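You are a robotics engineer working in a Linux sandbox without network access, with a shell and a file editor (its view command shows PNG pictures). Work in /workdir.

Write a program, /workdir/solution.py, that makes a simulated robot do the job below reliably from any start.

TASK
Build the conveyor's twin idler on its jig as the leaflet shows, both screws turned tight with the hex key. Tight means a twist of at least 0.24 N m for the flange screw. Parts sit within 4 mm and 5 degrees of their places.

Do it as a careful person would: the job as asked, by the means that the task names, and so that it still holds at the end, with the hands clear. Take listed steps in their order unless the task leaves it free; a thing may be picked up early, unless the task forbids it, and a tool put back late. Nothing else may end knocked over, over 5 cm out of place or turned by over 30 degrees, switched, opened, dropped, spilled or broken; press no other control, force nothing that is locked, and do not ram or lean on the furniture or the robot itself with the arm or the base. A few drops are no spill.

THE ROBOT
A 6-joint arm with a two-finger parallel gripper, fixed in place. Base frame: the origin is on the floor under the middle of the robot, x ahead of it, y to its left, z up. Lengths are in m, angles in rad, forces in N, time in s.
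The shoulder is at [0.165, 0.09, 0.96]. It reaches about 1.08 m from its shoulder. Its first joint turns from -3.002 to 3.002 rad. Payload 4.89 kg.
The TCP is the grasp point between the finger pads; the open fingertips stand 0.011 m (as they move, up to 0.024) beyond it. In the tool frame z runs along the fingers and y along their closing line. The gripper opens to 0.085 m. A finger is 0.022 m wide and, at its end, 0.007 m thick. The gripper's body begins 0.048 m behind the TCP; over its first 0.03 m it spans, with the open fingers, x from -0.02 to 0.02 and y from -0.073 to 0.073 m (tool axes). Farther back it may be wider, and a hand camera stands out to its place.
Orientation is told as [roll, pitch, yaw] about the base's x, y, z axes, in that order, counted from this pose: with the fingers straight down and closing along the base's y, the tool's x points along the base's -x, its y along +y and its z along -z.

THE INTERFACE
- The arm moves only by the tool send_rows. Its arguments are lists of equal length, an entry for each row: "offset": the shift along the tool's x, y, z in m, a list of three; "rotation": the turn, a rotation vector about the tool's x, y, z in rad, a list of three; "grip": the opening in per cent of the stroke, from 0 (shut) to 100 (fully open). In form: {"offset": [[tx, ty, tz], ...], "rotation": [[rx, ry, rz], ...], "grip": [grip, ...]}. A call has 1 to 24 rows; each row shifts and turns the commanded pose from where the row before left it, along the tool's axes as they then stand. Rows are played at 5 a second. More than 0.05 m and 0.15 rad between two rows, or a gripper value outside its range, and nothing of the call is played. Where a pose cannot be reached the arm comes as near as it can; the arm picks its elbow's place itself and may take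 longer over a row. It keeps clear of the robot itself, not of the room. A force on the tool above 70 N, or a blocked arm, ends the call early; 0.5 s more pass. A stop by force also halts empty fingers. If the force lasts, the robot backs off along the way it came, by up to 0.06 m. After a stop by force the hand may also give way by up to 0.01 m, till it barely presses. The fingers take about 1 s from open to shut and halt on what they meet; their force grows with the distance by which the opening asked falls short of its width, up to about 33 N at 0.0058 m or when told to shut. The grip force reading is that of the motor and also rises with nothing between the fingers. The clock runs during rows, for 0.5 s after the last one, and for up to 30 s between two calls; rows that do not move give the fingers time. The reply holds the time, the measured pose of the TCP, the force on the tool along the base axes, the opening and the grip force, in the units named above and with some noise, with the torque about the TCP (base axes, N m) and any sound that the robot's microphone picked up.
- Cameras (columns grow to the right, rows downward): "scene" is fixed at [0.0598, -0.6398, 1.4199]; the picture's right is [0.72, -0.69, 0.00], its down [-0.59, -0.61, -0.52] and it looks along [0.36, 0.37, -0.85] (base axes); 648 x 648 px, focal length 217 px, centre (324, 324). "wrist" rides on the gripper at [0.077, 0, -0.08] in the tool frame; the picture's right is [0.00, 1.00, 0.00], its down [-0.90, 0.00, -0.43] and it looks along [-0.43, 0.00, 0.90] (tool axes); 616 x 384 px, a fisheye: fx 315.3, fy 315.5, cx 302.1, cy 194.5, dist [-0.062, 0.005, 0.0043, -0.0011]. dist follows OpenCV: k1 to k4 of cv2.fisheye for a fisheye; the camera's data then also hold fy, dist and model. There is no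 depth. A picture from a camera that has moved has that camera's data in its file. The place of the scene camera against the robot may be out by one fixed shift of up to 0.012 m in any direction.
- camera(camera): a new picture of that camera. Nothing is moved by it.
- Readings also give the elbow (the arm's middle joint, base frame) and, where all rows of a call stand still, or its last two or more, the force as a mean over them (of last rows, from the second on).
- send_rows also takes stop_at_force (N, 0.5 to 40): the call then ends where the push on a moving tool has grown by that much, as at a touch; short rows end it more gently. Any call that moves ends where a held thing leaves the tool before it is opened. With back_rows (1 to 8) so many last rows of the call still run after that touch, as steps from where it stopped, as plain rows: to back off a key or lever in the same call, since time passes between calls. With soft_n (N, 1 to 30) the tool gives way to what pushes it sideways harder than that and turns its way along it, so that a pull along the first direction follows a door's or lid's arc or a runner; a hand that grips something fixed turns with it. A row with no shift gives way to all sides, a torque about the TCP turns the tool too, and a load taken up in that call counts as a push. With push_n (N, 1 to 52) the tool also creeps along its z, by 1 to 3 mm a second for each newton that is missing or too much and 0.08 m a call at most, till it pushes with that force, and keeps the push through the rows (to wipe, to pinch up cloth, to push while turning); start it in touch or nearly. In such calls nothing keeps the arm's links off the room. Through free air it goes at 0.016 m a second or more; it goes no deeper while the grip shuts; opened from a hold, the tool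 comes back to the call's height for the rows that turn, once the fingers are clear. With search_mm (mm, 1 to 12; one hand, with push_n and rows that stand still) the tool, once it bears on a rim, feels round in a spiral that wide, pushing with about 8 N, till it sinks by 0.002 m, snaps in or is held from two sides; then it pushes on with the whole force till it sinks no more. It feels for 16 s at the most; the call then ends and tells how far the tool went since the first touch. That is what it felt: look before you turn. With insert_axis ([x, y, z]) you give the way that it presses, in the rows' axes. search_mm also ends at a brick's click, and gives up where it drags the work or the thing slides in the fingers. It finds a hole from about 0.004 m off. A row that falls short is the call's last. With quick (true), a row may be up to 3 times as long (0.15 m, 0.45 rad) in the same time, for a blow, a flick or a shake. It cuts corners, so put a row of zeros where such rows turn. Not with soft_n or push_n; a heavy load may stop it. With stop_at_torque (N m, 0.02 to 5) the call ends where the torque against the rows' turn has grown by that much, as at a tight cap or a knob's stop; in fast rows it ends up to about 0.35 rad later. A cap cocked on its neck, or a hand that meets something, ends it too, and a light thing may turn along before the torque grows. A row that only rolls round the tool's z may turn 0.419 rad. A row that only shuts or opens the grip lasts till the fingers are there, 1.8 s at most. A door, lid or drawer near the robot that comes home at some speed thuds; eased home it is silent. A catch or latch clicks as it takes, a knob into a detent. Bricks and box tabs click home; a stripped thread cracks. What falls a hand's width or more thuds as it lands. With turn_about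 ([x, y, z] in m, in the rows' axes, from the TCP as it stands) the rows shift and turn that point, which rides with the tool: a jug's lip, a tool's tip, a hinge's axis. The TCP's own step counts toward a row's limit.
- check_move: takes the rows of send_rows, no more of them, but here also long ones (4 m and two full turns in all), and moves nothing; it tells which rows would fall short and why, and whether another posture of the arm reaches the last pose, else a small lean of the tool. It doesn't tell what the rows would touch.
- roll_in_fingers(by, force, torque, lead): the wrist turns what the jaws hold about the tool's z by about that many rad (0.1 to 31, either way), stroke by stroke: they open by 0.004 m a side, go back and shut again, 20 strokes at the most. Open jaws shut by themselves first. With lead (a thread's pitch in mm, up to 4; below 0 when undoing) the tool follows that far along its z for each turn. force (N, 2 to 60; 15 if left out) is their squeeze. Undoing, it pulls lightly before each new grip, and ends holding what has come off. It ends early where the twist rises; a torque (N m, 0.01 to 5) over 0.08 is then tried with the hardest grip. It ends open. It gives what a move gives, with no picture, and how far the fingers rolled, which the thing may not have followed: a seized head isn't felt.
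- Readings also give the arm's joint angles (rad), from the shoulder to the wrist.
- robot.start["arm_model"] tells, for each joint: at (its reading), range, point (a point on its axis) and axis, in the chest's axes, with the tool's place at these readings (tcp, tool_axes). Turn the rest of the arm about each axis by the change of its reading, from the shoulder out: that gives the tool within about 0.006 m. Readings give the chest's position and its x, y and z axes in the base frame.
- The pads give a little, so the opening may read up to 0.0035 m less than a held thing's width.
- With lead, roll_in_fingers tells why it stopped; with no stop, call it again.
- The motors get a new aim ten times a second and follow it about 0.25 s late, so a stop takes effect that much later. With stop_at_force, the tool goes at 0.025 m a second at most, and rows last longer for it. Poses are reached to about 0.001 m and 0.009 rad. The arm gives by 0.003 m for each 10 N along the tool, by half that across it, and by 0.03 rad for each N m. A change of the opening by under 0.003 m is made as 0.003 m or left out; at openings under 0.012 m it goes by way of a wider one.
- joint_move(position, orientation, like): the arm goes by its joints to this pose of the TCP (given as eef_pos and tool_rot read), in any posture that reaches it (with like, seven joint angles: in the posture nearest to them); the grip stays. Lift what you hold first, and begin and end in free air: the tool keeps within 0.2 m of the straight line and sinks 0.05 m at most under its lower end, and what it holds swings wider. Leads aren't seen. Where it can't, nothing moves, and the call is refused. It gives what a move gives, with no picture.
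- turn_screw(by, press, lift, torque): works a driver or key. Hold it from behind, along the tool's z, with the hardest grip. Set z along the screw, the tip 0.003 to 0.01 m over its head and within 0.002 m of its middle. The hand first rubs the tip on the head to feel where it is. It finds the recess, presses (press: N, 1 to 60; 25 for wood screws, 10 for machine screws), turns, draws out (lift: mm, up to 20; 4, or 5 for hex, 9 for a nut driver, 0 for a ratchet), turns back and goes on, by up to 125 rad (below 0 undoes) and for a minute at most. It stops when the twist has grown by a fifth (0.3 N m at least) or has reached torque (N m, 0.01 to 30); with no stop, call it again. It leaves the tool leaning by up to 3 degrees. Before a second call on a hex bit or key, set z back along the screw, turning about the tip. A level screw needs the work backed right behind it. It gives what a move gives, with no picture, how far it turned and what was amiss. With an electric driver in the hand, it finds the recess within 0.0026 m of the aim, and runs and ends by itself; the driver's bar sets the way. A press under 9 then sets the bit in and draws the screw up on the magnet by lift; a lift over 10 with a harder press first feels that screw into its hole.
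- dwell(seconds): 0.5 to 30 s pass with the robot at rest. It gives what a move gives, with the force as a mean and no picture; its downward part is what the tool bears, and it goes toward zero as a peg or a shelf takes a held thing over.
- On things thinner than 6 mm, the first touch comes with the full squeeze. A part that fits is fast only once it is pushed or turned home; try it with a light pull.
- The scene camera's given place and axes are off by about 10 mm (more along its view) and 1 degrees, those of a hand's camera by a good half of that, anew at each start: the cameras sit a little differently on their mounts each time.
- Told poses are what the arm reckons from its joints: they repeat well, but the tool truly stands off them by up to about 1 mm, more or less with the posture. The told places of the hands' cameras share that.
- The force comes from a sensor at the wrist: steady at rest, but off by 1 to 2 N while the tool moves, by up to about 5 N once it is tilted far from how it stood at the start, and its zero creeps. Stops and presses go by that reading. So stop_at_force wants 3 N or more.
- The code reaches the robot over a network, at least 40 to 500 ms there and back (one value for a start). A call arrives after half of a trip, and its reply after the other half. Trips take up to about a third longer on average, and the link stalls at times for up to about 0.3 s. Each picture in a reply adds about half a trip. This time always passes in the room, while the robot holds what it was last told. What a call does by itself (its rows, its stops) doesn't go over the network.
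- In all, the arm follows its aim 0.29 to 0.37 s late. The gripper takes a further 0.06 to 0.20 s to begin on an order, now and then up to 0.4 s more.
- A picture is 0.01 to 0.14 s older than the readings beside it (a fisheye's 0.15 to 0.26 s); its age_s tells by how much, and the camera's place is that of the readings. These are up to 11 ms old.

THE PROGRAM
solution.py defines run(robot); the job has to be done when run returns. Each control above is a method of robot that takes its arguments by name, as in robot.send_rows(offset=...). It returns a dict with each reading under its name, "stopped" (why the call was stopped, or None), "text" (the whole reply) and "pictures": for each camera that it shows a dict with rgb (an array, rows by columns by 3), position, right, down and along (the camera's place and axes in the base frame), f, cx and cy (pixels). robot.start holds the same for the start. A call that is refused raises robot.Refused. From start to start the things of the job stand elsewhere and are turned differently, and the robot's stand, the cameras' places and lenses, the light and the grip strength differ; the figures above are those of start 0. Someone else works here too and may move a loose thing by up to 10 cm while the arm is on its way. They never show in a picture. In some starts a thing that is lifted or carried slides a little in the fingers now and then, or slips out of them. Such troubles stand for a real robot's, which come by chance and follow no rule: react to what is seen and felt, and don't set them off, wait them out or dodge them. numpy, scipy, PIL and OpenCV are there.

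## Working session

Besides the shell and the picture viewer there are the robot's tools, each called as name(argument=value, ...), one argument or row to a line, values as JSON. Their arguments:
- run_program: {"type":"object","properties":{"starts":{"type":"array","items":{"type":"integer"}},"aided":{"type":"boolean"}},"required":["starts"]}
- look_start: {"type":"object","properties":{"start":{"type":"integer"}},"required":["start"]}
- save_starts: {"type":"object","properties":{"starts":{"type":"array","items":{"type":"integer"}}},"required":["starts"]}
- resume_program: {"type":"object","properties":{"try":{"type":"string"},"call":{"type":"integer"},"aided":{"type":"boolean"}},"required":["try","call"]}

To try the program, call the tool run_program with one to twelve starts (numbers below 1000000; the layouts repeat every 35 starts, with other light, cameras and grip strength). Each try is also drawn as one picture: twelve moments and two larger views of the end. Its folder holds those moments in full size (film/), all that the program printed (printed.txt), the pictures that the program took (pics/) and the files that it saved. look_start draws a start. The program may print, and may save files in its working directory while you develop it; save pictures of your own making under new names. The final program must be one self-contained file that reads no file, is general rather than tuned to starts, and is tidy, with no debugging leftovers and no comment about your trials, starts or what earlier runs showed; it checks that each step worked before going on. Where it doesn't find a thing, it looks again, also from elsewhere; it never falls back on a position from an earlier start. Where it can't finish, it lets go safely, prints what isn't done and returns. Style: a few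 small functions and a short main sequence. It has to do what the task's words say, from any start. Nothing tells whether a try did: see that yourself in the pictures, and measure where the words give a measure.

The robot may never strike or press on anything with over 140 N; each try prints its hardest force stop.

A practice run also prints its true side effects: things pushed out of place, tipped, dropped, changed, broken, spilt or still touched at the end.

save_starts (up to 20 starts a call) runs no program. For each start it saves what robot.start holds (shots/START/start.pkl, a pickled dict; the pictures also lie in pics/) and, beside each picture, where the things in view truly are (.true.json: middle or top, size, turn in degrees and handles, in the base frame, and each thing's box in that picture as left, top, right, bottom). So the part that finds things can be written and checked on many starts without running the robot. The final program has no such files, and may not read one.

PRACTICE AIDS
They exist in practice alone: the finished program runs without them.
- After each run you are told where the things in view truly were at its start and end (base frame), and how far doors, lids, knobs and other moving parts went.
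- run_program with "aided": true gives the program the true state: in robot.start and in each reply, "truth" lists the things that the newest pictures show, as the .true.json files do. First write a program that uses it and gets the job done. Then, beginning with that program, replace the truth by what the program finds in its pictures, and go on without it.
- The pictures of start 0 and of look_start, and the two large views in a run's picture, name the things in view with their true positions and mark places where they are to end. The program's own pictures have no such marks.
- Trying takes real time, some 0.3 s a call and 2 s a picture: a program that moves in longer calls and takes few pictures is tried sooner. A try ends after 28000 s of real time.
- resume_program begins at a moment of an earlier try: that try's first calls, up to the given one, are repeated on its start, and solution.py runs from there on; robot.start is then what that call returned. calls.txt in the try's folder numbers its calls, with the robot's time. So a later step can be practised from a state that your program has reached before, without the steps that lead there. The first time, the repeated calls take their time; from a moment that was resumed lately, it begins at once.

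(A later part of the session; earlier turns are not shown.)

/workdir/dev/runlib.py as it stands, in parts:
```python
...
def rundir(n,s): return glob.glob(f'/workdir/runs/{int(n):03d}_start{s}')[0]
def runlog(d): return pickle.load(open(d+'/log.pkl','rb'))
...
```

```bash
cd /workdir && cat src/e_cell.py src/f_job.py
```

```text
# ------------------------------------------------------------------------------------------ planning

FITS = ((0.004, 0.015, 0.0), (0.002, 0.012, 0.25), (0.0007, 0.007, 0.7))  # room round the fingers, slack, cost
LIFT, SLACK = 0.035, 0.009
SQUARE = 0.15  # a thing that is held more askew than this is set down and taken again
Grasp = namedtuple("Grasp", "part tool width opening")


def raised(tool, by):
    return pose(np.multiply.outer(by, UP)) @ tool


def hoisted(tool, height):
    """The tool raised till it is at least this high."""
    return raised(tool, np.maximum(0, height - tool[2, 3]))


def lifted(grasp):
    axis = grasp.part.frame[:3, 2]
    return pose(LIFT * (axis if axis[2] > 0.8 else UP)) @ grasp.tool


def pinching(yaw, pitch, corner, width):
    """Tool poses whose fingertips have their lower corner at this (x, z) of a frame that is turned by the yaw."""
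    return (upright((0, 0, 0), yaw) @ pose(corner[:, :1] * RING[0] - corner[:, 1:] * UP, np.outer(pitch, RING[3]))
            @ pose(np.outer(np.where(pitch < 0, -0.011, 0.011), RING[0]) - tip_reach(width) * UP))


def holds(part, solid, quarter):
    """Ways to hold the part by this solid, across its y or, a quarter turn on, across its x: width, poses, costs.

    Straight holds on much of the solid's height are cheap.
    """
    size = np.ptp(solid.corners, axis=0)
    width, height = size[1 - quarter] + 2 * solid.rounding, size[2]
    yaws = np.linspace(0, 2 * np.pi, 48 if solid.rounding else 2, endpoint=False) + quarter * np.pi / 2
    grid = np.meshgrid(yaws, np.linspace(-1.6, 1.6, 33), (-0.004, 0, 0.003, 0.006, 0.011), part.kind.gaps)
    yaw, pitch, aside, gap = np.reshape(grid, (4, -1))
    tools = pinching(yaw, pitch, np.c_[np.where(pitch < 0, aside, -aside), gap - height / 2], width)
    x, _, z = np.moveaxis(apply(inverse(tools), np.outer(np.linspace(-0.5, 0.5, 15), height * UP)), -1, 0)
    covered = ((abs(x) < 0.0075) & (z < tip_reach(width) - 0.0005)).mean(1)
    costs = np.where(covered > 0.25, 2.5 * (1 - covered) + 25 * abs(x.mean(1)) + 10 * gap, np.inf)
    ends = pose(solid.corners.mean(0), [(0, 0, 0), (np.pi, 0, 0)])
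    tools = np.vstack(ends[:, None] @ tools)
    askew = np.arccos(np.clip(-tools[:, 2, 2], -1, 1))
    return width, part.frame @ tools, np.tile(costs, 2) + askew + 0.6 * (askew > SQUARE) + 1.5 * (askew > MOST_LEAN)


class Cell:
    """What is known of the bench and of the thing in the hand, and the free ways between them."""

    def __init__(self, arm):
        self.arm, self.views, self.leaflet, self.held = arm, [], [], None
        self.loose, self.kit, self.built = [], list(HOLDERS), []  # on the bench, in its holder, on the jig

    def solids(self, without=None):
        things = [part for part in self.loose + self.kit + self.built if part is not without]
        return FIXTURES + self.leaflet + [solid for part in things for solid in part.solids]

    def has_room(self, tools, margin, *widths):
        """Whether the arm can stand at all these poses without touching anything."""
        solids, (points, radii) = self.solids(), hand_balls(margin, *widths)
        return all(self.arm.can_stand(tool) and are_clear(apply(tool, points), radii, solids)
                   and are_clear(self.arm.posture(tool).links, 0.055 + margin, solids) for tool in tools)

    def can_carry(self, load, tools, margin, without=None):
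        points, solids = apply(load.frame, load.kind.points), self.solids(without)
        return all(are_clear(apply(tool, points), margin, solids) for tool in tools)

    def route(self, target):
        """The stops of a way to the target: up, across at the lowest free height, and down. None if there is none."""
        arm = self.arm
        widths = np.linspace(0, round(max(arm.opening, arm.reply["width"]), 3), 3)
        for margin, height in product((0.008, 0.003), np.arange(0.08, 0.4, 0.02)):
            stops = [hoisted(arm.tool, height), hoisted(target, height), target]
            way = raised(arm.path(*stops[:2], 0.015)[1:], -0.008)
            if self.has_room(way, margin, *widths) and (not self.held or self.can_carry(self.held, way, margin)):
                return stops if arm.can_go(*stops) else None
        return None

    def travel(self, target):
        self.follow(self.route(target))

    def follow(self, stops):
        if stops is None:
            raise Setback("there is no free way for the arm")
        for stop, step in zip(stops, (0.03, 0.04, 0.02)):
            if not np.allclose(stop, self.arm.tool, atol=0.0015):
                self.arm.move(stop, step)

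    def grasps(self, parts):
        """All grasps on these parts that are within reach, cheapest first, each with the room that it asks for."""
        options = []
        for part in parts:
            homeward = unit(self.arm.shoulder - part.middle)
            for (k, solid), quarter in product(enumerate(part.kind.shape), (0, 1)):
                if quarter and (solid.rounding or part.kind is BLOCK) or k and part.kind in (KEY, PIN):
                    continue
                width, tools, costs = holds(part, solid, quarter)
                costs += 1.2 * (k > 0 or quarter) + 0.5 * length(tools[:, :2, 2]) - 0.1 * tools[:, :3, 0] @ homeward
                above = apply(tools, box_points(finger_boxes(width)[0], 1))[..., 2].min(1) > 0
                for i in np.flatnonzero(np.isfinite(costs) & above & self.arm.can_stand(tools)):
                    options += [(costs[i] + extra, room, Grasp(part, tools[i], width, width + slack))
                                for room, slack, extra in FITS]
        return [option[1:] for option in sorted(options, key=lambda option: option[0])]

    def plan_grasp(self, parts):
        """The cheapest grasp on any of these parts that has room, also on the way in and out; None if none has."""
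        for margin, grasp in self.grasps(parts):
            part, tool, width, opening = grasp
            if not self.has_room([tool], margin, opening, width + 0.001):
                continue
            way_out = hoisted(lifted(grasp), np.array([0, 0.08, 0.1, 0.12, 0.14, 0.16]))
            if (self.has_room(way_out, margin, opening)
                    and self.can_carry(Part(part.kind, inverse(tool) @ part.frame), way_out, 0.001, part)
                    and self.arm.can_go(way_out[-1], way_out[0], tool)):
                return grasp
        return None

    def nearest_first(self, tools):
        now = self.arm.lean_and_yaw(self.arm.tool)
        return sorted(tools, key=lambda tool: length(self.arm.lean_and_yaw(tool) - now))

    def can_let_go(self, tool):
        width = round(self.arm.reply["width"], 3)
        way_out = raised(tool, np.array([0, 0.02, 0.04]))
        return self.has_room(way_out, 0.002, width + SLACK, width) and self.arm.can_go(way_out[-1], tool)

    def plan_placing(self, goal, yaws):
        """The tool pose that takes the held thing nearest to its goal, and how far above the goal that is."""
        tools = self.nearest_first(goal @ pose(turn=np.outer(yaws, UP)) @ inverse(self.held.frame))
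        for short, tool in product((0, *np.arange(0.002, 0.025, 0.002)), tools):
            if self.can_let_go(raised(tool, short + 0.002)):
                return raised(tool, short), short
        return None, None

    def plan_parking(self):
        """A tool pose that sets the held thing down on the bare bench, as near as can be to how it is best taken."""
        held, others = self.held, self.solids()[1:]
        askew = np.arctan2(held.frame[0, 2], -held.frame[2, 2])
        lean = np.clip(np.copysign(held.kind.rest, askew) - askew, -MOST_LEAN, MOST_LEAN)
        tools = upright((0, 0, 0), np.arange(12) * np.pi / 6) @ pose(turn=-lean * RING[3]) @ pose(-held.middle)
        tools = sorted(self.nearest_first(tools), key=lambda tool: -round((tool @ held.frame)[1, 2], 1))
        spots = [(x, y, 0) for x in np.arange(-0.3, 0.31, 0.02) for y in np.arange(-0.15, 0.16, 0.02)]
        for spot, tool in product(sorted(spots, key=lambda spot: np.hypot(spot[0], spot[1] - 0.13)), tools):
            points = apply(pose(spot) @ tool @ held.frame, held.kind.points)
            drop = -points[:, 2].min() * UP
            if points[:, 1].max() < 0.18 and are_clear(points + drop, 0.015, others):
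                if self.can_let_go(pose(spot + drop + 0.006 * UP) @ tool):
                    return pose(spot + drop) @ tool
        raise Setback(f"there is no room to set the {held.kind.name} down")


# ------------------------------------------------------------------------------------- looking round

def find_bench(arm):
    """Looks down from ever farther round the robot till the bench shows."""
    x, y, _ = arm.tool[:3, 3] - arm.shoulder
    for radius, azimuth in product((0.5, 0.6), np.arctan2(y, x) + np.array([0, 0.45, -0.45, 0.9, -0.9, 1.35, -1.35])):
        tool = upright(arm.shoulder + [radius * np.cos(azimuth), radius * np.sin(azimuth), 0.16], azimuth)
        if arm.can_go(tool):
            arm.move(tool)
            bench = sight_bench(arm.look())
            if bench is not None:
                arm.bench = bench
                return
    raise Setback("the jig is nowhere to be seen")


def views_of(cell, targets, spins, least_leans, away):
    """Views of the targets from this far away, leaning no more than the arm's reach asks."""
    arm, views = cell.arm, []
    arm.opening = STROKE
    for target, spin, least_lean in zip(targets, spins, least_leans):
        out = unit((target - arm.shoulder) * (1 - UP))
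        for aside, lean in product((0, 0.3, 0.6), np.arange(least_lean, 0.9, 0.07)):
            tool = (pose(target, lean * np.cross(out, UP) - aside * out)
                    @ upright(away * UP, np.arctan2(out[1], out[0]) + spin))
            if cell.has_room([tool], 0.008, STROKE) and (stops := cell.route(tool)):
                cell.follow(stops)
                views.append(arm.look())
                break
    return views


def survey(cell):
    """Takes views of the whole bench in three rows, each view turned against the one before."""
    xs = np.linspace(-0.35, 0.29, 5)
    targets = np.c_[np.r_[xs, xs[::-1], xs], np.repeat([0.12, -0.02, -0.16], 5), np.zeros(15)]
    cell.views = views_of(cell, targets, 0.7 * (-1) ** np.arange(15), np.repeat([-0.25, 0, 0.3], 5), 0.22)


def settle_bench(arm, views):
    """Calibrates the camera on these views and fits the bench frame to them."""
    for reach in (0.008, 0.002):
        calibrated = calibrate(arm.camera, views)
        fits = [fit(BENCH_EDGES, views, np.eye(4), reach * np.array([1, 1, 1, 0, 0, 2]), reach) for _ in range(3)]
        change, score = max(fits, key=lambda found: found[1])
        arm.bench = arm.bench @ change
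        for view in views:
            view.tool = inverse(change) @ view.tool
    if not calibrated or score < 0.25:
        raise Setback("the views of the bench do not agree")


def take_stock(cell):
    """Finds the leaflet, and all that is still needed and is not in a holder."""
    wanted = [part.kind for part in STACK + HOLDERS]
    for part in cell.built + cell.kit:
        wanted.remove(part.kind)
    cell.leaflet, cell.loose = find_leaflet(cell.views) or cell.leaflet, []
    cell.loose = find_parts(cell.views, wanted, cell.solids())


# ------------------------------------------------------------------------------------------ handling

def look_again(cell, part):
    """Corrects where the part lies by a close look, and gives the correction."""
    kind, level = part.kind, pose(part.frame[:3, 3])
    model = kind.edges if kind.edges and tilt_of(part.frame) < 0.8 else kind.contour
    spread = [0.003, 0.003, 0, 0, 0, 0.04 * (kind is BLOCK or model is kind.contour)]
    frame, score = fit(model, [cell.arm.look()], part.frame, spread, 0.003, level)
    if score < CLOSE:
        raise Setback(f"the {kind.name} is not where it was")
    change, part.frame = frame @ inverse(part.frame), frame
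    return change


def look_in_hand(cell):
    """Corrects how the thing sits between the fingers by a look."""
    arm, held = cell.arm, cell.held
    view, spread = arm.look(), [0.003, 0.0005, 0.003, 0, 0.03, 0]
    frame, score = fit(held.kind.contour, [view], view.tool @ held.frame, spread, 0.002, view.tool @ pose(held.middle))


def reach_for(cell, parts):
    """Brings the open fingers over the part that is easiest to take, and gives the grasp."""
    for _ in range(3):
        grasp = cell.plan_grasp(parts)
        if grasp is None:
            break
        cell.arm.opening = grasp.opening
        cell.travel(lifted(grasp))
        if grasp.part in cell.kit:
            return grasp
        tool = look_again(cell, grasp.part) @ grasp.tool
        if length((tool - grasp.tool)[:3, 3]) < 0.0025:
            return grasp._replace(tool=tool)
    raise Setback("what is needed next was not found in a place where the hand has room")


def check_hold(cell):
    if cell.arm.reply["width"] < 0.004:
        raise Setback(f"the {cell.held.kind.name} has slipped out of the fingers")


def pick(cell, parts):
    """Takes one of these parts and lifts it."""
    arm, grasp = cell.arm, reach_for(cell, parts)
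    part = grasp.part
    (cell.kit if part in cell.kit else cell.loose).remove(part)
    arm.feel(grasp.tool, 0.004)
    if length((arm.tool - grasp.tool)[:3, 3]) > 0.004 or abs(arm.grip(0) - grasp.width + 0.001) > 0.004:
        arm.grip(grasp.opening)
        raise Setback(f"the fingers did not get hold of the {part.kind.name}")
    cell.held = Part(part.kind, inverse(grasp.tool) @ part.frame)
    cell.held.frame[[0, 2], 3] = (inverse(arm.tool) @ part.frame)[[0, 2], 3]
    arm.move(lifted(grasp), 0.01)
    check_hold(cell)


def let_go(cell):
    arm = cell.arm
    arm.grip(arm.reply["width"] + SLACK)
    cell.held = None
    arm.move(raised(arm.tool, 0.04), 0.015)


def park(cell):
    """Sets the held thing down on the bare bench, and gives it as it lies there."""
    arm, tool = cell.arm, cell.plan_parking()
    part = Part(cell.held.kind, tool @ cell.held.frame)
    cell.travel(raised(tool, 0.025))
    check_hold(cell)
    arm.feel(raised(tool, -0.004), force=4)
    let_go(cell)
    cell.loose.append(part)
    return part


def insert(cell, goal):
    """Lowers the held thing onto its shaft or into its hole, till it is at its goal or the hand can go no deeper."""
    arm, kind = cell.arm, cell.held.kind
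    yaws = np.linspace(0, 2 * np.pi, 48 if kind.shape[0].rounding else 2, endpoint=False)
    mouth = max(solid.corners[1, 2] for solid in FIXTURES if distance(solid, goal[:3, 3] * (1 - UP)) < 0.04)
    for look in (True, False):
        tool, short = cell.plan_placing(goal, yaws)
        way_in = mouth + kind.depth - goal[2, 3] - short
        cell.travel(raised(tool, way_in + 0.016))
        check_hold(cell)
        if look:
            look_in_hand(cell)


def build(cell):
    pass


def run(robot):
    cell = Cell(Arm(robot))
    try:
        build(cell)
    except Setback as setback:
        print(f"Not finished: {setback}")
```

```bash
cd /workdir && cat src_v1/f_job.py
```

```text
# ------------------------------------------------------------------------------------- looking round

def find_bench(arm):
    """Looks down from ever farther round the robot till the bench shows."""
    x, y, _ = arm.tool[:3, 3] - arm.shoulder
    for radius, azimuth in product((0.5, 0.6), np.arctan2(y, x) + np.array([0, 0.45, -0.45, 0.9, -0.9, 1.35, -1.35])):
        tool = upright(arm.shoulder + [radius * np.cos(azimuth), radius * np.sin(azimuth), 0.16], azimuth)
        if arm.can_go(tool):
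            arm.move(tool)
            bench = sight_bench(arm.look())
            if bench is not None:
                arm.bench = bench
                return
    raise Setback("the jig is nowhere to be seen")


def view_of(cell, target, spin, least_lean):
    """A view of the target from 0.22 m, leaning no more than the arm's reach asks; None if there is none."""
    arm = cell.arm
    out = unit((target - arm.shoulder) * (1 - UP))
    for aside, lean in product((0, 0.3, 0.6), np.arange(least_lean, 0.9, 0.07)):
        tool = (pose(target, lean * np.cross(out, UP) - aside * out)
                @ upright((0, 0, 0.22), np.arctan2(out[1], out[0]) + spin))
        if cell.has_room([tool], 0.008, STROKE) and arm.can_go(tool):
            cell.travel(tool)
            return arm.look()
    return None


def survey(cell):
    """Takes views of the whole bench, each turned against the one before."""
    cell.arm.opening = STROKE
    rows = ((0.12, -0.25, 1), (-0.02, 0, -1), (-0.16, 0.3, 1))
    stops = [(np.array([x, y, 0]), lean) for y, lean, way in rows for x in np.linspace(-0.35, 0.29, 5)[::way]]
    views = [view_of(cell, target, 0.7 * (-1) ** k, lean) for k, (target, lean) in enumerate(stops)]
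    cell.views = [view for view in views if view]


def settle_bench(arm, views):
    """Calibrates the camera on these views and fits the bench frame to them."""
    for reach in (0.008, 0.002):
        calibrated = calibrate(arm.camera, views)
        fits = [fit(BENCH_EDGES, "tone", views, np.eye(4), reach * np.array([1, 1, 1, 0, 0, 2]), reach) for _ in range(3)]
        change, score = max(fits, key=lambda found: found[1])
        arm.bench = arm.bench @ change
        for view in views:
            view.tool = inverse(change) @ view.tool
    if not calibrated or score < 0.25:
        raise Setback("the views of the bench do not agree")


def take_stock(cell):
    """Finds the leaflet, and the parts that are not on the jig yet."""
    wanted = [kind for kind, _ in stack()]
    for part in cell.standing:
        if part.kind in wanted:
            wanted.remove(part.kind)
    cell.leaflet, cell.loose = find_leaflet(cell.views) or cell.leaflet, []
    cell.loose = find_parts(cell.views, wanted, cell.solids())


# ------------------------------------------------------------------------------------------ handling

def look_again(cell, part):
    """Corrects where the part lies by a close look, and gives the correction."""
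    kind, level = part.kind, pose(part.frame[:3, 3])
    spread = [0.003, 0.003, 0, 0, 0, 0.04 * (kind is BLOCK)]
    frame, score = fit(kind.model, kind.layer, [cell.arm.look()], part.frame, spread, 0.003, level)
    if score < CLOSE:
        raise Setback(f"the {kind.name} is not where it was")
    change, part.frame = frame @ inverse(part.frame), frame
    return change


def look_in_hand(cell):
    """Corrects how the part sits between the fingers by a look."""
    arm, held = cell.arm, cell.held
    view, spread = arm.look(), [0.002, 0.0005, 0.002, 0, 0.07, 0]
    frame, score = fit(held.kind.model, held.kind.layer, [view], view.tool @ held.frame, spread, 0.002,
                       view.tool @ pose(held.middle))


def reach_for(cell, parts):
    """Brings the open fingers over the part that is easiest to take, and gives the grasp."""
    for _ in range(3):
        grasp = cell.plan_grasp(parts)
        if grasp is None:
            break
        cell.arm.opening = grasp.opening
        cell.travel(lifted(grasp))
        if grasp.part.kind.model is None:
            return grasp
        tool = look_again(cell, grasp.part) @ grasp.tool
        if length((tool - grasp.tool)[:3, 3]) < 0.0025:
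            return grasp._replace(tool=tool)
    raise Setback("no part to take was found in a place where the hand has room")


def check_hold(cell):
    if cell.arm.reply["width"] < 0.006:
        name, cell.held = cell.held.kind.name, None
        raise Setback(f"the {name} has slipped out of the fingers")


def pick(cell, parts):
    """Takes one of these parts and lifts it."""
    arm, grasp = cell.arm, reach_for(cell, parts)
    part = grasp.part
    arm.feel(grasp.tool, 0.004)
    if length((arm.tool - grasp.tool)[:3, 3]) > 0.004 or abs(arm.grip(0) - grasp.width + 0.001) > 0.004:
        arm.grip(grasp.opening)
        arm.move(lifted(grasp), 0.01)
        raise Setback(f"the fingers did not get hold of the {part.kind.name}")
    cell.held = Part(part.kind, inverse(grasp.tool) @ part.frame)
    cell.held.frame[[0, 2], 3] = (inverse(arm.tool) @ part.frame)[[0, 2], 3]
    (cell.loose if part in cell.loose else cell.standing).remove(part)
    arm.move(lifted(grasp), 0.01)
    check_hold(cell)


def let_go(cell, frame, among):
    """Opens the fingers, notes where the thing is now, and draws the hand up."""
    arm = cell.arm
    arm.grip(arm.reply["width"] + SLACK)
    part, cell.held = Part(cell.held.kind, frame), None
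    among.append(part)
    arm.move(raised(arm.tool, max(LIFT, 0.0)), 0.015)
    return part


def park(cell):
    """Sets the held part down on the bare bench."""
    arm, tool = cell.arm, cell.plan_parking()
    cell.travel(raised(tool, LIFT))
    check_hold(cell)
    arm.feel(raised(tool, 0.01), 0.005) or arm.feel(raised(tool, -0.008), 0.002, 4)
    return let_go(cell, tool @ cell.held.frame, cell.loose)


def insert(cell, goal, mouth, yaws=None):
    """Lowers the held thing, from over the height `mouth`, till it is at its goal or the hand can go no deeper."""
    arm, kind = cell.arm, cell.held.kind
    yaws = yaws_of(kind.shape[0]) if yaws is None else yaws
    rise = mouth + 0.008 + kind.depth - goal[2, 3]
    for look in (kind.model is not None, False):
        tool, short = cell.plan_placing(goal, yaws)
        cell.travel(raised(tool, rise - short))
        check_hold(cell)
        if look:
            look_in_hand(cell)
    deepest = tool[2, 3] - (0.008 if short < 0.005 else 0.004)
    for _ in range(4):
        arm.feel(raised(arm.tool, deepest - arm.tool[2, 3]), force=10)
        check_hold(cell)
        if arm.tool[2, 3] < tool[2, 3] + 0.003:
            return
        arm.search()
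    raise Setback(f"the {kind.name} does not go into its place")


# ------------------------------------------------------------------------------------------- the job

def stack():
    """What the leaflet puts on the jig's shafts, in its order, each with its place."""
    height = SEAT
    for kind in (BLOCK, PULLEY, SHORT, PULLEY, LONG, PULLEY, BLOCK):
        height += kind.height
        for x in (0,) if kind is BLOCK else SHAFTS:
            yield kind, pose((x, 0, height))


def clear_jig(cell):
    """Moves loose parts out of the way of the stack."""
    zone = Solid(np.eye(4), box(SHAFTS, (0, 0), (SEAT - 0.002, 1)), 0.025)
    while in_way := [part for part in cell.loose if not are_clear(apply(part.frame, part.kind.points), 0, [zone])]:
        pick(cell, in_way)
        park(cell)


def is_square(held):
    return tilt_of(held.frame) < SQUARE and abs(held.frame[0, 3]) + abs(held.frame[1, 3]) < 0.015


def stack_part(cell, kind, goal):
    clear_jig(cell)
    pick(cell, [part for part in cell.loose if part.kind is kind])
    if not is_square(cell.held):
        pick(cell, [park(cell)])
    insert(cell, goal, SHAFT_TOP)
    let_go(cell, goal, cell.standing)


def start_screw(cell, screw, x):
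    """Sets the screw into the shaft and starts its thread with the fingers."""
    arm, goal = cell.arm, pose((x, 0, SHAFT_TOP + 0.015))
    pick(cell, [screw])
    insert(cell, goal, SHAFT_TOP)
    arm.reply = arm.robot.roll_in_fingers(by=8, force=15, torque=0.05, lead=1.25)
    let_go(cell, goal, cell.standing)


def twist(arm):
    """The torque with which the work resists the tool's turn, read at rest."""
    arm.reply = arm.robot.dwell(seconds=0.5)
    return arm.reply["torque"][2]


def tighten(cell, x):
    """Runs the screw down with the key, stroke by stroke, and then pulls it tight."""
    arm = cell.arm
    over = pose((x, 0, SHAFT_TOP + 0.02 + KEY.depth)) @ inverse(cell.held.frame)
    over = over @ pose(turn=(-2.9 - arm.posture(over).roll) * UP)
    cell.travel(over)
    idle = twist(arm)
    for _ in range(12):
        arm.feel(raised(over, -0.022), 0.002, 4)
        if arm.roll(5.236, push_n=6, stop_at_torque=0.12):
            break
        arm.move(raised(arm.tool, 0.009))
        arm.roll(-5.236)
        arm.move(raised(over, arm.tool[2, 3] - over[2, 3]))
    arm.roll(-0.15)
    while abs(twist(arm) - idle) < 0.45 and arm.posture(arm.tool).roll < 3.0:
        arm.roll(0.04)
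    arm.roll(-0.1)
    arm.move(raised(arm.tool, 0.02), 0.005)


def recover(cell):
    """Frees the hand and looks the bench over afresh."""
    arm = cell.arm
    if arm.reply["width"] < 0.006:
        cell.held = None
    arm.move(backed(arm.tool, 0.16), 0.01)
    if cell.held:
        park(cell)
    survey(cell)
    take_stock(cell)


def persist(cell, step, *arguments):
    """Does a step; after a setback it recovers and tries again."""
    for attempt in range(5):
        try:
            if attempt:
                recover(cell)
            return step(cell, *arguments)
        except Setback as setback:
            print(f"Setback: {setback}")
    raise Setback("too many setbacks")


def build(cell):
    find_bench(cell.arm)
    survey(cell)
    settle_bench(cell.arm, cell.views)
    take_stock(cell)
    for kind, goal in stack():
        persist(cell, stack_part, kind, goal)
    for screw, x in zip(cell.screws, SHAFTS):
        start_screw(cell, screw, x)
    pick(cell, [cell.key])
    for x in SHAFTS:
        tighten(cell, x)
    insert(cell, cell.key.frame, 0.036, [0])
    let_go(cell, cell.key.frame, cell.standing)
    pick(cell, [cell.pin])
    goal = pose((0, 0, SHAFT_TOP - 0.001 + PIN.height))
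    insert(cell, goal, SHAFT_TOP)
    let_go(cell, goal, cell.standing)
    cell.arm.move(raised(cell.arm.tool, 0.08))


def run(robot):
    cell = Cell(Arm(robot))
    try:
        build(cell)
    except Setback as setback:
        print(f"Not finished: {setback}")
```

```bash
cd /workdir && cat dev/tail.py dev/x8_body.py dev/runlib.py dev/lib.py dev/mk.sh
```

```text
# ---- development logging (not part of the final program)
import pickle as _pickle, traceback as _tb
_LOG = []; _EV = open("events.txt", "w"); _S = {"cell": None, "pics": 0, "depth": 0, "truth": None}
def _ev(*a):
    c = _S["cell"]; print(f"{c.arm.reply['clock'] if c else 0:7.1f} #{len([1 for x in _LOG if x[0]=='call'])}", " " * _S["depth"], *a, file=_EV, flush=True)
class _Robot:
    def __init__(s, r): s._r = r; s.start = r.start
    def __getattr__(s, n):
        f = getattr(s._r, n)
        def g(**k):
            r = f(**k)
            if n == "camera": _S["pics"] += 1; _S["truth"] = r.get("truth")
            keep = {q: r.get(q) for q in ("clock", "eef_pos", "tool_rot", "wrist_force", "mean force", "torque", "width", "stopped", "sound")}
            if n not in ("send_rows", "camera", "dwell"): keep["text"] = r["text"]
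            c = _S["cell"]
            if c and c.held and r.get("truth") and r.get("eef_pos") is not None:
                nm = {"pulley": "belt pulley", "hex key": "t-handle hex key"}.get(c.held.kind.name, c.held.kind.name)
                T = pose(r["eef_pos"], Rotation.from_euler("xyz", r["tool_rot"]).as_rotvec()) @ FINGERS_DOWN
                ts = [(apply(inverse(T), np.array([t["centre"]]))[0], t) for t in r["truth"] if t["name"] == nm]
                if ts:
                    p, t = min(ts, key=lambda x: length(x[0])); keep["inhand"] = (nm, p, t["tilt"], t["yaw"], T)
                    e = p - (c.held.frame[:3, 3] - c.held.frame[:3, 2] * c.held.kind.depth / 2); k0 = _S.get("slide")
                    if k0 is None or k0[0] is not c.held or length(e - k0[1]) > 0.0016 or abs(t["tilt"] - k0[2]) > 2:
                        _ev("   TRUE in hand err", _mm(e), "tilt", t["tilt"], f"(thought {np.degrees(tilt_of(inverse(c.arm.bench) @ T @ c.held.frame)):.0f})", "z", round(1000 * (r["eef_pos"][2] - 0.72))); _S["slide"] = (c.held, e, t["tilt"])
            _LOG.append(("call", n, {q: v for q, v in k.items() if q not in ("offset", "rotation", "grip")}, keep))
            if r.get("sound"): _ev("SOUND", r["sound"])
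            if n in ("roll_in_fingers", "turn_screw") or "search_mm" in k: _ev(n, (r["stopped"] or "")[:90] if n == "send_rows" else [l for l in r["text"].split("\n") if not l.startswith(("chest", "elbow", "joint", "clock", "eef", "tool", "wrist", "mean", "torque", "grip"))])
            return r
        return g
np.set_printoptions(suppress=True)
def _mm(v): return np.round(1000 * np.asarray(v), 1)
def _state():
    a = _S["cell"].arm
    return f"tcp{_mm(a.tool[:3, 3])} F{a.reply['wrist_force']} w{1000 * a.reply['width']:.1f}"
def _wrap(name, before=None, after=None):
    f = globals().get(name)
    if f is None: return
    def g(*a, **k):
        _ev(name, before(*a, **k) if before else ""); _S["depth"] += 1
        try: r = f(*a, **k)
        except Exception as e:
            _ev("!!", repr(e), _state()); raise
        finally: _S["depth"] -= 1
        if after: _ev(" ->", after(r, *a))
        return r
    globals()[name] = g
_fit = fit
def fit(model, views, frame, spread, blur=0.002, axes=None, rounds=14):
    r = _fit(model, views, frame, spread, blur, axes, rounds)
    c = _S["cell"]
    if len(views) == 1 and model is not BENCH_EDGES and axes is not None and rounds == 14:
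        kind = [k.name for k in globals().values() if isinstance(k, Kind) and model in (k.edges, k.contour)]
        _LOG.append(("fit", dict(kind=kind[0] if kind else "", held=bool(c.held), pic=_S["pics"], tool=views[0].tool, width=c.arm.reply["width"], guess=frame, frame=r[0], score=r[1], truth=_S["truth"], bench=c.arm.bench, mount=c.arm.camera.mount, contour=isinstance(model, Contour))))
        d = inverse(views[0].tool) @ r[0]; g = inverse(views[0].tool) @ frame
        _ev(f"fit pic{_S['pics']} score {r[1]:.2f} shift{_mm((d - g)[:3, 3])} tilt {np.degrees(tilt_of(g)):.0f}>{np.degrees(tilt_of(d)):.0f}")
    return r
def _g(r, *a):
    H = inverse(r.tool) @ r.part.frame
    return f"{r.part.kind.name} at {_mm(r.part.middle)} tilt {np.degrees(np.arccos(r.part.frame[2, 2].clip(-1, 1))):.0f} pitch {np.degrees(np.arccos(-H[2, 2].clip(-1, 1))):.0f} slack {1000 * (r.opening - r.width):.0f} w {1000 * r.width:.0f}"
_wrap("reach_for", None, _g); _wrap("pick"); _wrap("park"); _wrap("survey"); _wrap("tighten", None, lambda *a: _state()); _wrap("run_down"); _wrap("free_hand")
_wrap("insert", lambda c, aim, *a: f"{c.held.kind.name} {_mm(aim.frame[:3, 3])}", lambda r, c, aim, *a: f"off {_mm((c.arm.tool @ c.held.frame - aim.frame)[:3, 3])} " + _state())
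_wrap("feel_top", None, lambda r, c, aim: f"top of {aim.kind.name} {_mm(r)}")
_wrap("find_stray", lambda c, k: k.name, lambda r, c, k: "none" if r is None else f"{_mm(r.middle)} tilt {np.degrees(np.arccos(r.frame[2, 2].clip(-1, 1))):.0f} score {r.score:.2f}")
_wrap("take_stock", None, lambda r, c: " ".join(f"{p.kind.name[:3]}{_mm(p.middle).round().astype(int)}{p.score:.2f}" for p in c.loose))
_search, _roll, _look = Arm.search, Arm.roll, Arm.look
def _s(s): _ev("SEARCH from", _state()); _search(s); _ev("  to", _state())
def _r(s, angle, *a, **k):
    r = _roll(s, angle, *a, **k)
    _ev("stroke" if k else "roll", round(angle, 2), r, f"roll {s.posture(s.tool).roll:.2f}", s.reply["torque"], _state())
    return r
def _l(s):
    v = _look(s); c = _S["cell"]
    _LOG.append(("view", dict(tag=_S.get("tag", ""), pic=_S["pics"], tool=v.tool, width=s.reply["width"], truth=_S["truth"], bench=s.bench, mount=s.camera.mount, held=c.held and (c.held.kind.name, c.held.frame.copy()))))
    return v
Arm.search, Arm.roll, Arm.look = _s, _r, _l
_Cell = Cell
def Cell(arm):
    _S["cell"] = _Cell(arm); return _S["cell"]
_run = run
def run(robot):
    r = _Robot(robot)
    try: _run(r)
    except Exception: _ev(_tb.format_exc()); raise
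    finally:
        _ev("END"); _LOG.append(("end", _S["cell"].arm.bench, _S["cell"].arm.camera.mount, robot.camera(camera="scene").get("truth"), robot.camera(camera="wrist").get("truth")))
        _pickle.dump(_LOG, open("log.pkl", "wb"))


def build(cell):
    arm = cell.arm
    find_bench(arm); survey(cell); settle_bench(arm, cell.views); take_stock(cell)
    rng = np.random.default_rng(int(abs(arm.bench[0, 3]) * 1e5))
    for kind in (SCREW, SCREW, LONG, PULLEY, SHORT, KEY, PIN):
        try:
            pick(cell, [p for p in cell.loose + cell.kit if p.kind is kind])
            cell.travel(raised(arm.tool, 0.04))
            _S["tag"] = "hand"; arm.look()
            for _ in range(400):
                spot = np.array([rng.uniform(-0.28, 0.25), rng.uniform(-0.08, 0.1), 0])
                if not are_clear(spot + 0.04 * UP, 0.03 if kind.depth < 0.05 else 0.04, cell.solids()[1:]): continue
                lean = rng.uniform(0.3, 0.5) if kind.depth > 0.05 else rng.uniform(0.3, 0.9) if kind is SCREW else 0.92
                tool = upright(spot, rng.uniform(-3.14, 3.14)) @ pose(turn=(0, lean, 0) if kind is not KEY else (lean, 0, 0))
                if tool[1, 2] > 0.1 and kind.depth > 0.05 and spot[1] < 0 or tool[1, 2] < -0.1 and kind.depth > 0.05 and spot[1] > 0: continue
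                low = apply(tool @ cell.held.frame, kind.points)[:, 2].min()
                tool = raised(tool, (0.02 if kind.depth > 0.05 else rng.uniform(0.03, 0.08)) - low)
                if cell.has_room([tool], 0.008, 0.05, 0.02) and cell.can_carry(cell.held, [tool], 0.005) and cell.route(tool): break
            else: raise Setback("no spot")
            cell.travel(tool); arm.grip(arm.reply["width"] + 0.025); arm.rest(1.5)
            cell.held = None; arm.move(hoisted(arm.tool, 0.17))
        except Setback as e:
            _ev("setback", e); cell.held = None; arm.grip(0.05); arm.move(hoisted(arm.tool, 0.17))
    _S["tag"] = "survey"
    survey(cell)
    T = {}
    for x in _LOG:
        if x[0] == "view" and x[1]["tag"] == "survey":
            for t in x[1]["truth"] or []:
                if t["name"] in ("flange screw", "t-handle hex key", "guard pin") or (60 < t["tilt"] < 120 and ("spacer" in t["name"] or "pulley" in t["name"])):
                    p = apply(inverse(arm.bench), np.array([t["centre"]]))[0]
                    if not any(n == t["name"] and length(q - p) < 0.015 for n, q in T.values()): T[len(T)] = (t["name"], p); _ev("stray", t["name"], _mm(p), t["tilt"])
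    for k, (name, p) in T.items():
        if p[2] < -0.01: continue
        _S["tag"] = f"close {k} {name}"
        views_of(cell, [p] * 4, (-2.2, -0.75, 0.75, 2.2), [0] * 4, 0.1)
from lib import *
import os
from PIL import Image
KINDS.update({k.name:k for k in (SCREW,KEY,PIN)})
TN={'pulley':'belt pulley','hex key':'t-handle hex key'}
def rundir(n,s): return glob.glob(f'/workdir/runs/{int(n):03d}_start{s}')[0]
def runlog(d): return pickle.load(open(d+'/log.pkl','rb'))
def picfile(d,n):
    F=sorted(glob.glob(d+'/pics/*_wrist.png'),key=lambda f:int(os.path.basename(f).split('_')[0])); return F[n]
def view_of_fit(d,f):
    fn=picfile(d,f['pic']); J=json.load(open(fn[:-4]+'.json')); rgb=np.array(Image.open(fn).convert('RGB'))
    cam=Camera(J,np.eye(4)); cam.mount=f['mount']; v=View(cam,rgb,f['tool'],f['width']); v.rgb=rgb; return v
def true_of(f,frame=None):
    k=KINDS[f['kind']]; mid=Part(k,f['guess'] if frame is None else frame).middle
    T=[(apply(inverse(f['bench']),np.array([t['centre']]))[0],t) for t in f['truth'] or [] if t['name']==TN.get(k.name,k.name)]
    return min(T,key=lambda t:length(t[0]-mid),default=(None,None))
def show_fit(d,f,half=75,k=3):
    v=view_of_fit(d,f); K=KINDS[f['kind']]
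    return overlay(v,apply(f['frame'],K.model[:,:3]),Part(K,f['guess']).middle,half,k)
import sys,glob; sys.path.insert(0,'/workdir/dev')
for f in sorted(glob.glob('/workdir/src/*.py')): exec(compile(open(f).read(),f,'exec'))
from data import *
import time
def T_of(pR):
    T=np.eye(4); T[:3,3],T[:3,:3]=pR; return T
def true_bench(s):
    O,a,_=station(s); return pose([*O,0.72],a*UP)
def load(s,bench=None):
    L=log(s); cam=Camera(L[0]['pictures']['wrist'],T_of(L[0]['tool'])); B=np.eye(4) if bench is None else inverse(bench)
    V=[View(cam,r['pictures']['wrist']['rgb'],B@T_of(r['tool']),r['width']) for r in L]
    for v,r in zip(V,L): v.rgb=r['pictures']['wrist']['rgb']
    return cam,V
def save(fn,im): cv2.imwrite('/workdir/pics/'+fn,np.ascontiguousarray(im[...,::-1]))
def sheet(ims,fn,c=3):
    h=max(i.shape[0] for i in ims); w=max(i.shape[1] for i in ims); r=(len(ims)+c-1)//c; A=np.zeros((h*r,w*c,3),np.uint8)
    for i,x in enumerate(ims): A[i//c*h:i//c*h+x.shape[0],i%c*w:i%c*w+x.shape[1]]=x
    save(fn,A)
def overlay(v,pts,centre,half,k,col=(255,0,0)):
    u0,v0=np.round(v.pixels(np.array([centre]))[0]).astype(int)-half
    im=cv2.warpAffine(v.rgb,np.array([[k,0,-k*u0],[0,k,-k*v0]],float),(2*half*k,2*half*k),flags=cv2.INTER_CUBIC)
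    for u in (v.pixels(pts)-[u0,v0])*k:
        if abs(u).max()<5000: cv2.circle(im,(int(round(u[0])),int(round(u[1]))),1,col,-1)
    return im
def loadc(s,fitted=False):
    m,F=pickle.load(open(f'/workdir/cache/cal{s}.pkl','rb')); B=true_bench(s)@(F if fitted else np.eye(4))
    cam,V=load(s,B); cam.mount=m; return cam,V[2:]
KINDS={k.name:k for k in (BLOCK,PULLEY,LONG,SHORT)}
class Fake:
    def __init__(s,st): s.start=pickle.load(open(f'/workdir/shots/{st}/start.pkl','rb'))
def fake_cell(s):
    arm=Arm(Fake(s)); arm.bench=true_bench(s); a=station(s)[1]
    arm.can_go=lambda *T: all(wrap(arm.posture(t).heading+a)>-1.93 for t in T)
    c=Cell(arm); foot,P=pickle.load(open(f'/workdir/cache/parts{s}.pkl','rb'))
    c.leaflet=[Solid(foot@CARD, box((-0.214, 0.214), (-0.305, 0.03), (-0.14, 0.008)))]; c.loose=[Part(KINDS[n],F,sc) for n,F,sc in P]; return c
#!/bin/bash
cd /workdir; cat src/*.py > solution.py; [ "$1" = dev ] && cat dev/tail.py >> solution.py; python -m pyflakes solution.py 2>/dev/null | head; python -c "import ast;ast.parse(open('solution.py').read())"; wc -l solution.py
```

```bash
cd /workdir && for s in 8 21; do echo == $s; tail -n 12 runs/021_start$s/events.txt | cut -c1-200; done; grep -n -B4 "did not get" runs/021_start0/events.txt | cut -c1-200 | head -12; cat dev/t_hand.py; cat shots/0/pics/*wrist*.true.json | head -c 900
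```

```text
== 8
  226.9 #159  pick 
  226.9 #159   reach_for 
  233.6 #163    -> hex key at [-230.  120.  101.] tilt 0 pitch 0 slack 15 w 16
  237.9 #165      TRUE in hand err [ 0.8  0.6 -1.2] tilt 1 (thought 0) z 137
  241.2 #169  setback no spot
  244.2 #171  pick 
  244.2 #171   reach_for 
  248.6 #175    -> guard pin at [115. 135. 100.] tilt 0 pitch 0 slack 15 w 18
  252.5 #177      TRUE in hand err [ 0.2  0.7 -0.4] tilt 1 (thought 0) z 147
  255.8 #183     TRUE in hand err [-0.9 -0.7 -1.2] tilt 27 (thought 28) z 138
  267.1 #188  survey 
  339.2 #250  END
== 21
  214.0 #135  pick 
  214.0 #135   reach_for 
  221.5 #140    fit pic23 score 0.67 shift[0.5 0.  0. ] tilt 0>0
  221.5 #140    -> short spacer at [ -20.8 -104.6    5. ] tilt 0 pitch 0 slack 15 w 24
  246.8 #155  pick 
  246.8 #155   reach_for 
  255.0 #159    -> hex key at [-230.  120.  101.] tilt 0 pitch 0 slack 15 w 16
  274.5 #172  pick 
  274.5 #172   reach_for 
  280.7 #176    -> guard pin at [115. 135. 100.] tilt 0 pitch 0 slack 15 w 18
  301.4 #190  survey 
  378.1 #250  END
30-  212.2 #140  pick 
31-  212.2 #140   reach_for 
32-  217.4 #145    fit pic23 score 0.63 shift[-0.  -0.8 -0. ] tilt 0>0
33-  217.4 #145    -> short spacer at [66.4 83.6  4.3] tilt 0 pitch 0 slack 15 w 24
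34:  221.0 #147   !! Setback('the fingers did not get hold of the short spacer') tcp[67.  83.5 40.2] F[-0.2, 0.2, 0.2] w39.6
35:  221.0 #147  setback the fingers did not get hold of the short spacer
from lib import *
L=pickle.load(open('/workdir/runs/017_start3/log.pkl','rb')); ims=[]
for T,P,w in L:
    C=np.eye(4); C[:3]=np.transpose([P[n] for n in ('right','down','along','position')])
    side=(inverse(T)@C)[:3,3]; g=np.arange(-0.12,0.12,0.0004); z=np.arange(-0.2,0.05,0.0004); A,Z=np.meshgrid(g,z)
    ax=0 if abs(side[1])>abs(side[0]) else 1
    X=np.zeros(A.shape+(3,)); X[...,ax]=A; X[...,2]=Z
    q=apply(inverse(C)@T,X); uv=(q[...,:2]/q[...,2:]*P['f']+[P['cx'],P['cy']]).astype(np.float32)
    im=(255*(cv2.remap(P['rgb'],uv,None,cv2.INTER_CUBIC)/255)**0.6).astype(np.uint8)
    im[::50,::4]=(255,0,0); im[::4,::50]=(255,0,0); im[500,:]=im[:,300]=(255,255,0); print(ax,side.round(2),w); ims.append(im)
sheet(ims,'look.png',3)
{"time_s": 0.0, "things": [{"name": "bearing block", "centre": [0.269, -0.641, 0.733], "size": [0.115, 0.041, 0.014], "yaw": -21.0, "tilt": 0, "foot_top_z": [0.726, 0.74], "box": [80, -36, 128, 37]}, {"name": "belt pulley", "centre": [0.432, -0.736, 0.732], "size": [0.035, 0.035, 0.013], "yaw": -56.0, "tilt": 20, "foot_top_z": [0.718, 0.746], "box": [61, 87, 78, 106]}, {"name": "belt pulley", "centre": [0.67, -0.535, 0.726], "size": [0.035, 0.035, 0.013], "yaw": -56.0, "tilt": 0, "foot_top_z": [0.72, 0.733], "box": [164, 200, 183, 220]}, {"name": "short spacer", "centre": [0.442, -0.604, 0.724], "size": [0.025, 0.023, 0.009], "yaw": 64.0, "tilt": 0, "foot_top_z": [0.72, 0.729], "box": [116, 81, 131, 98]}, {"name": "short spacer", "centre": [0.525, -0.787, 0.73], "size": [0.025, 0.023, 0.009], "yaw": 69.0, "tilt": 0, "foot_top_z": [0.726, 0.735], "box":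 [56, 136, 67, 150]}, {"name": "belt
```

```bash
cd /workdir/dev && OMP_NUM_THREADS=1 python - <<'E'
from runlib import *
d=rundir(21,0); L=runlog(d); C=[x for x in L if x[0]=='call']
for i in range(143,148): 
    k=C[i][3]; print(i+1,C[i][1],C[i][2],k['clock'],k['eef_pos'],k['tool_rot'],k['wrist_force'],k['stopped'])
for s in (8,21):
    L=runlog(rundir(21,s)); V=[x[1] for x in L if x[0]=='view']
    print(s,[(v['tag'],len(v['truth'] or [])) for v in V][-18:])
    print([(t['name'],t['centre'],t['tilt']) for t in (L[-1][3] or [])])
E
```

```text
144 send_rows {} 217.4 [0.4419, -0.6048, 0.7793] [0.002, 0.002, -1.568] [-0.3, 0.1, -0.1] None
145 camera {'camera': 'wrist'} None None None None None
146 send_rows {'stop_at_force': 6} 220.0 [0.443, -0.6055, 0.7602] [-0.002, -0.007, -1.576] [0.0, 0.0, -0.2] stopped in row 8: the force on the tool changed by as much as was asked; the commanded pose now lies on the row's line, as far along as the tool got
147 send_rows {} 221.0 [0.4423, -0.6046, 0.7604] [-0.002, -0.007, -1.576] [-0.2, 0.2, 0.2] None
148 send_rows {} 222.2 [0.4423, -0.6047, 0.7604] [-0.002, -0.007, -1.576] [-0.6, -0.1, -0.1] None
8 [('hand', 16), ('hand', 16), ('hand', 16), ('survey', 0), ('survey', 0), ('survey', 0), ('survey', 0), ('survey', 0), ('survey', 0), ('survey', 0), ('survey', 0), ('survey', 0), ('survey', 0), ('survey', 0), ('survey', 0), ('survey', 0), ('survey', 0), ('survey', 0)]
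[]
21 [('hand', 0), ('hand', 0), ('hand', 0), ('survey', 0), ('survey', 0), ('survey', 0), ('survey', 0), ('survey', 0), ('survey', 0), ('survey', 0), ('survey', 0), ('survey', 0), ('survey', 0), ('survey', 0), ('survey', 0), ('survey', 0), ('survey', 0), ('survey', 0)]
[]
```

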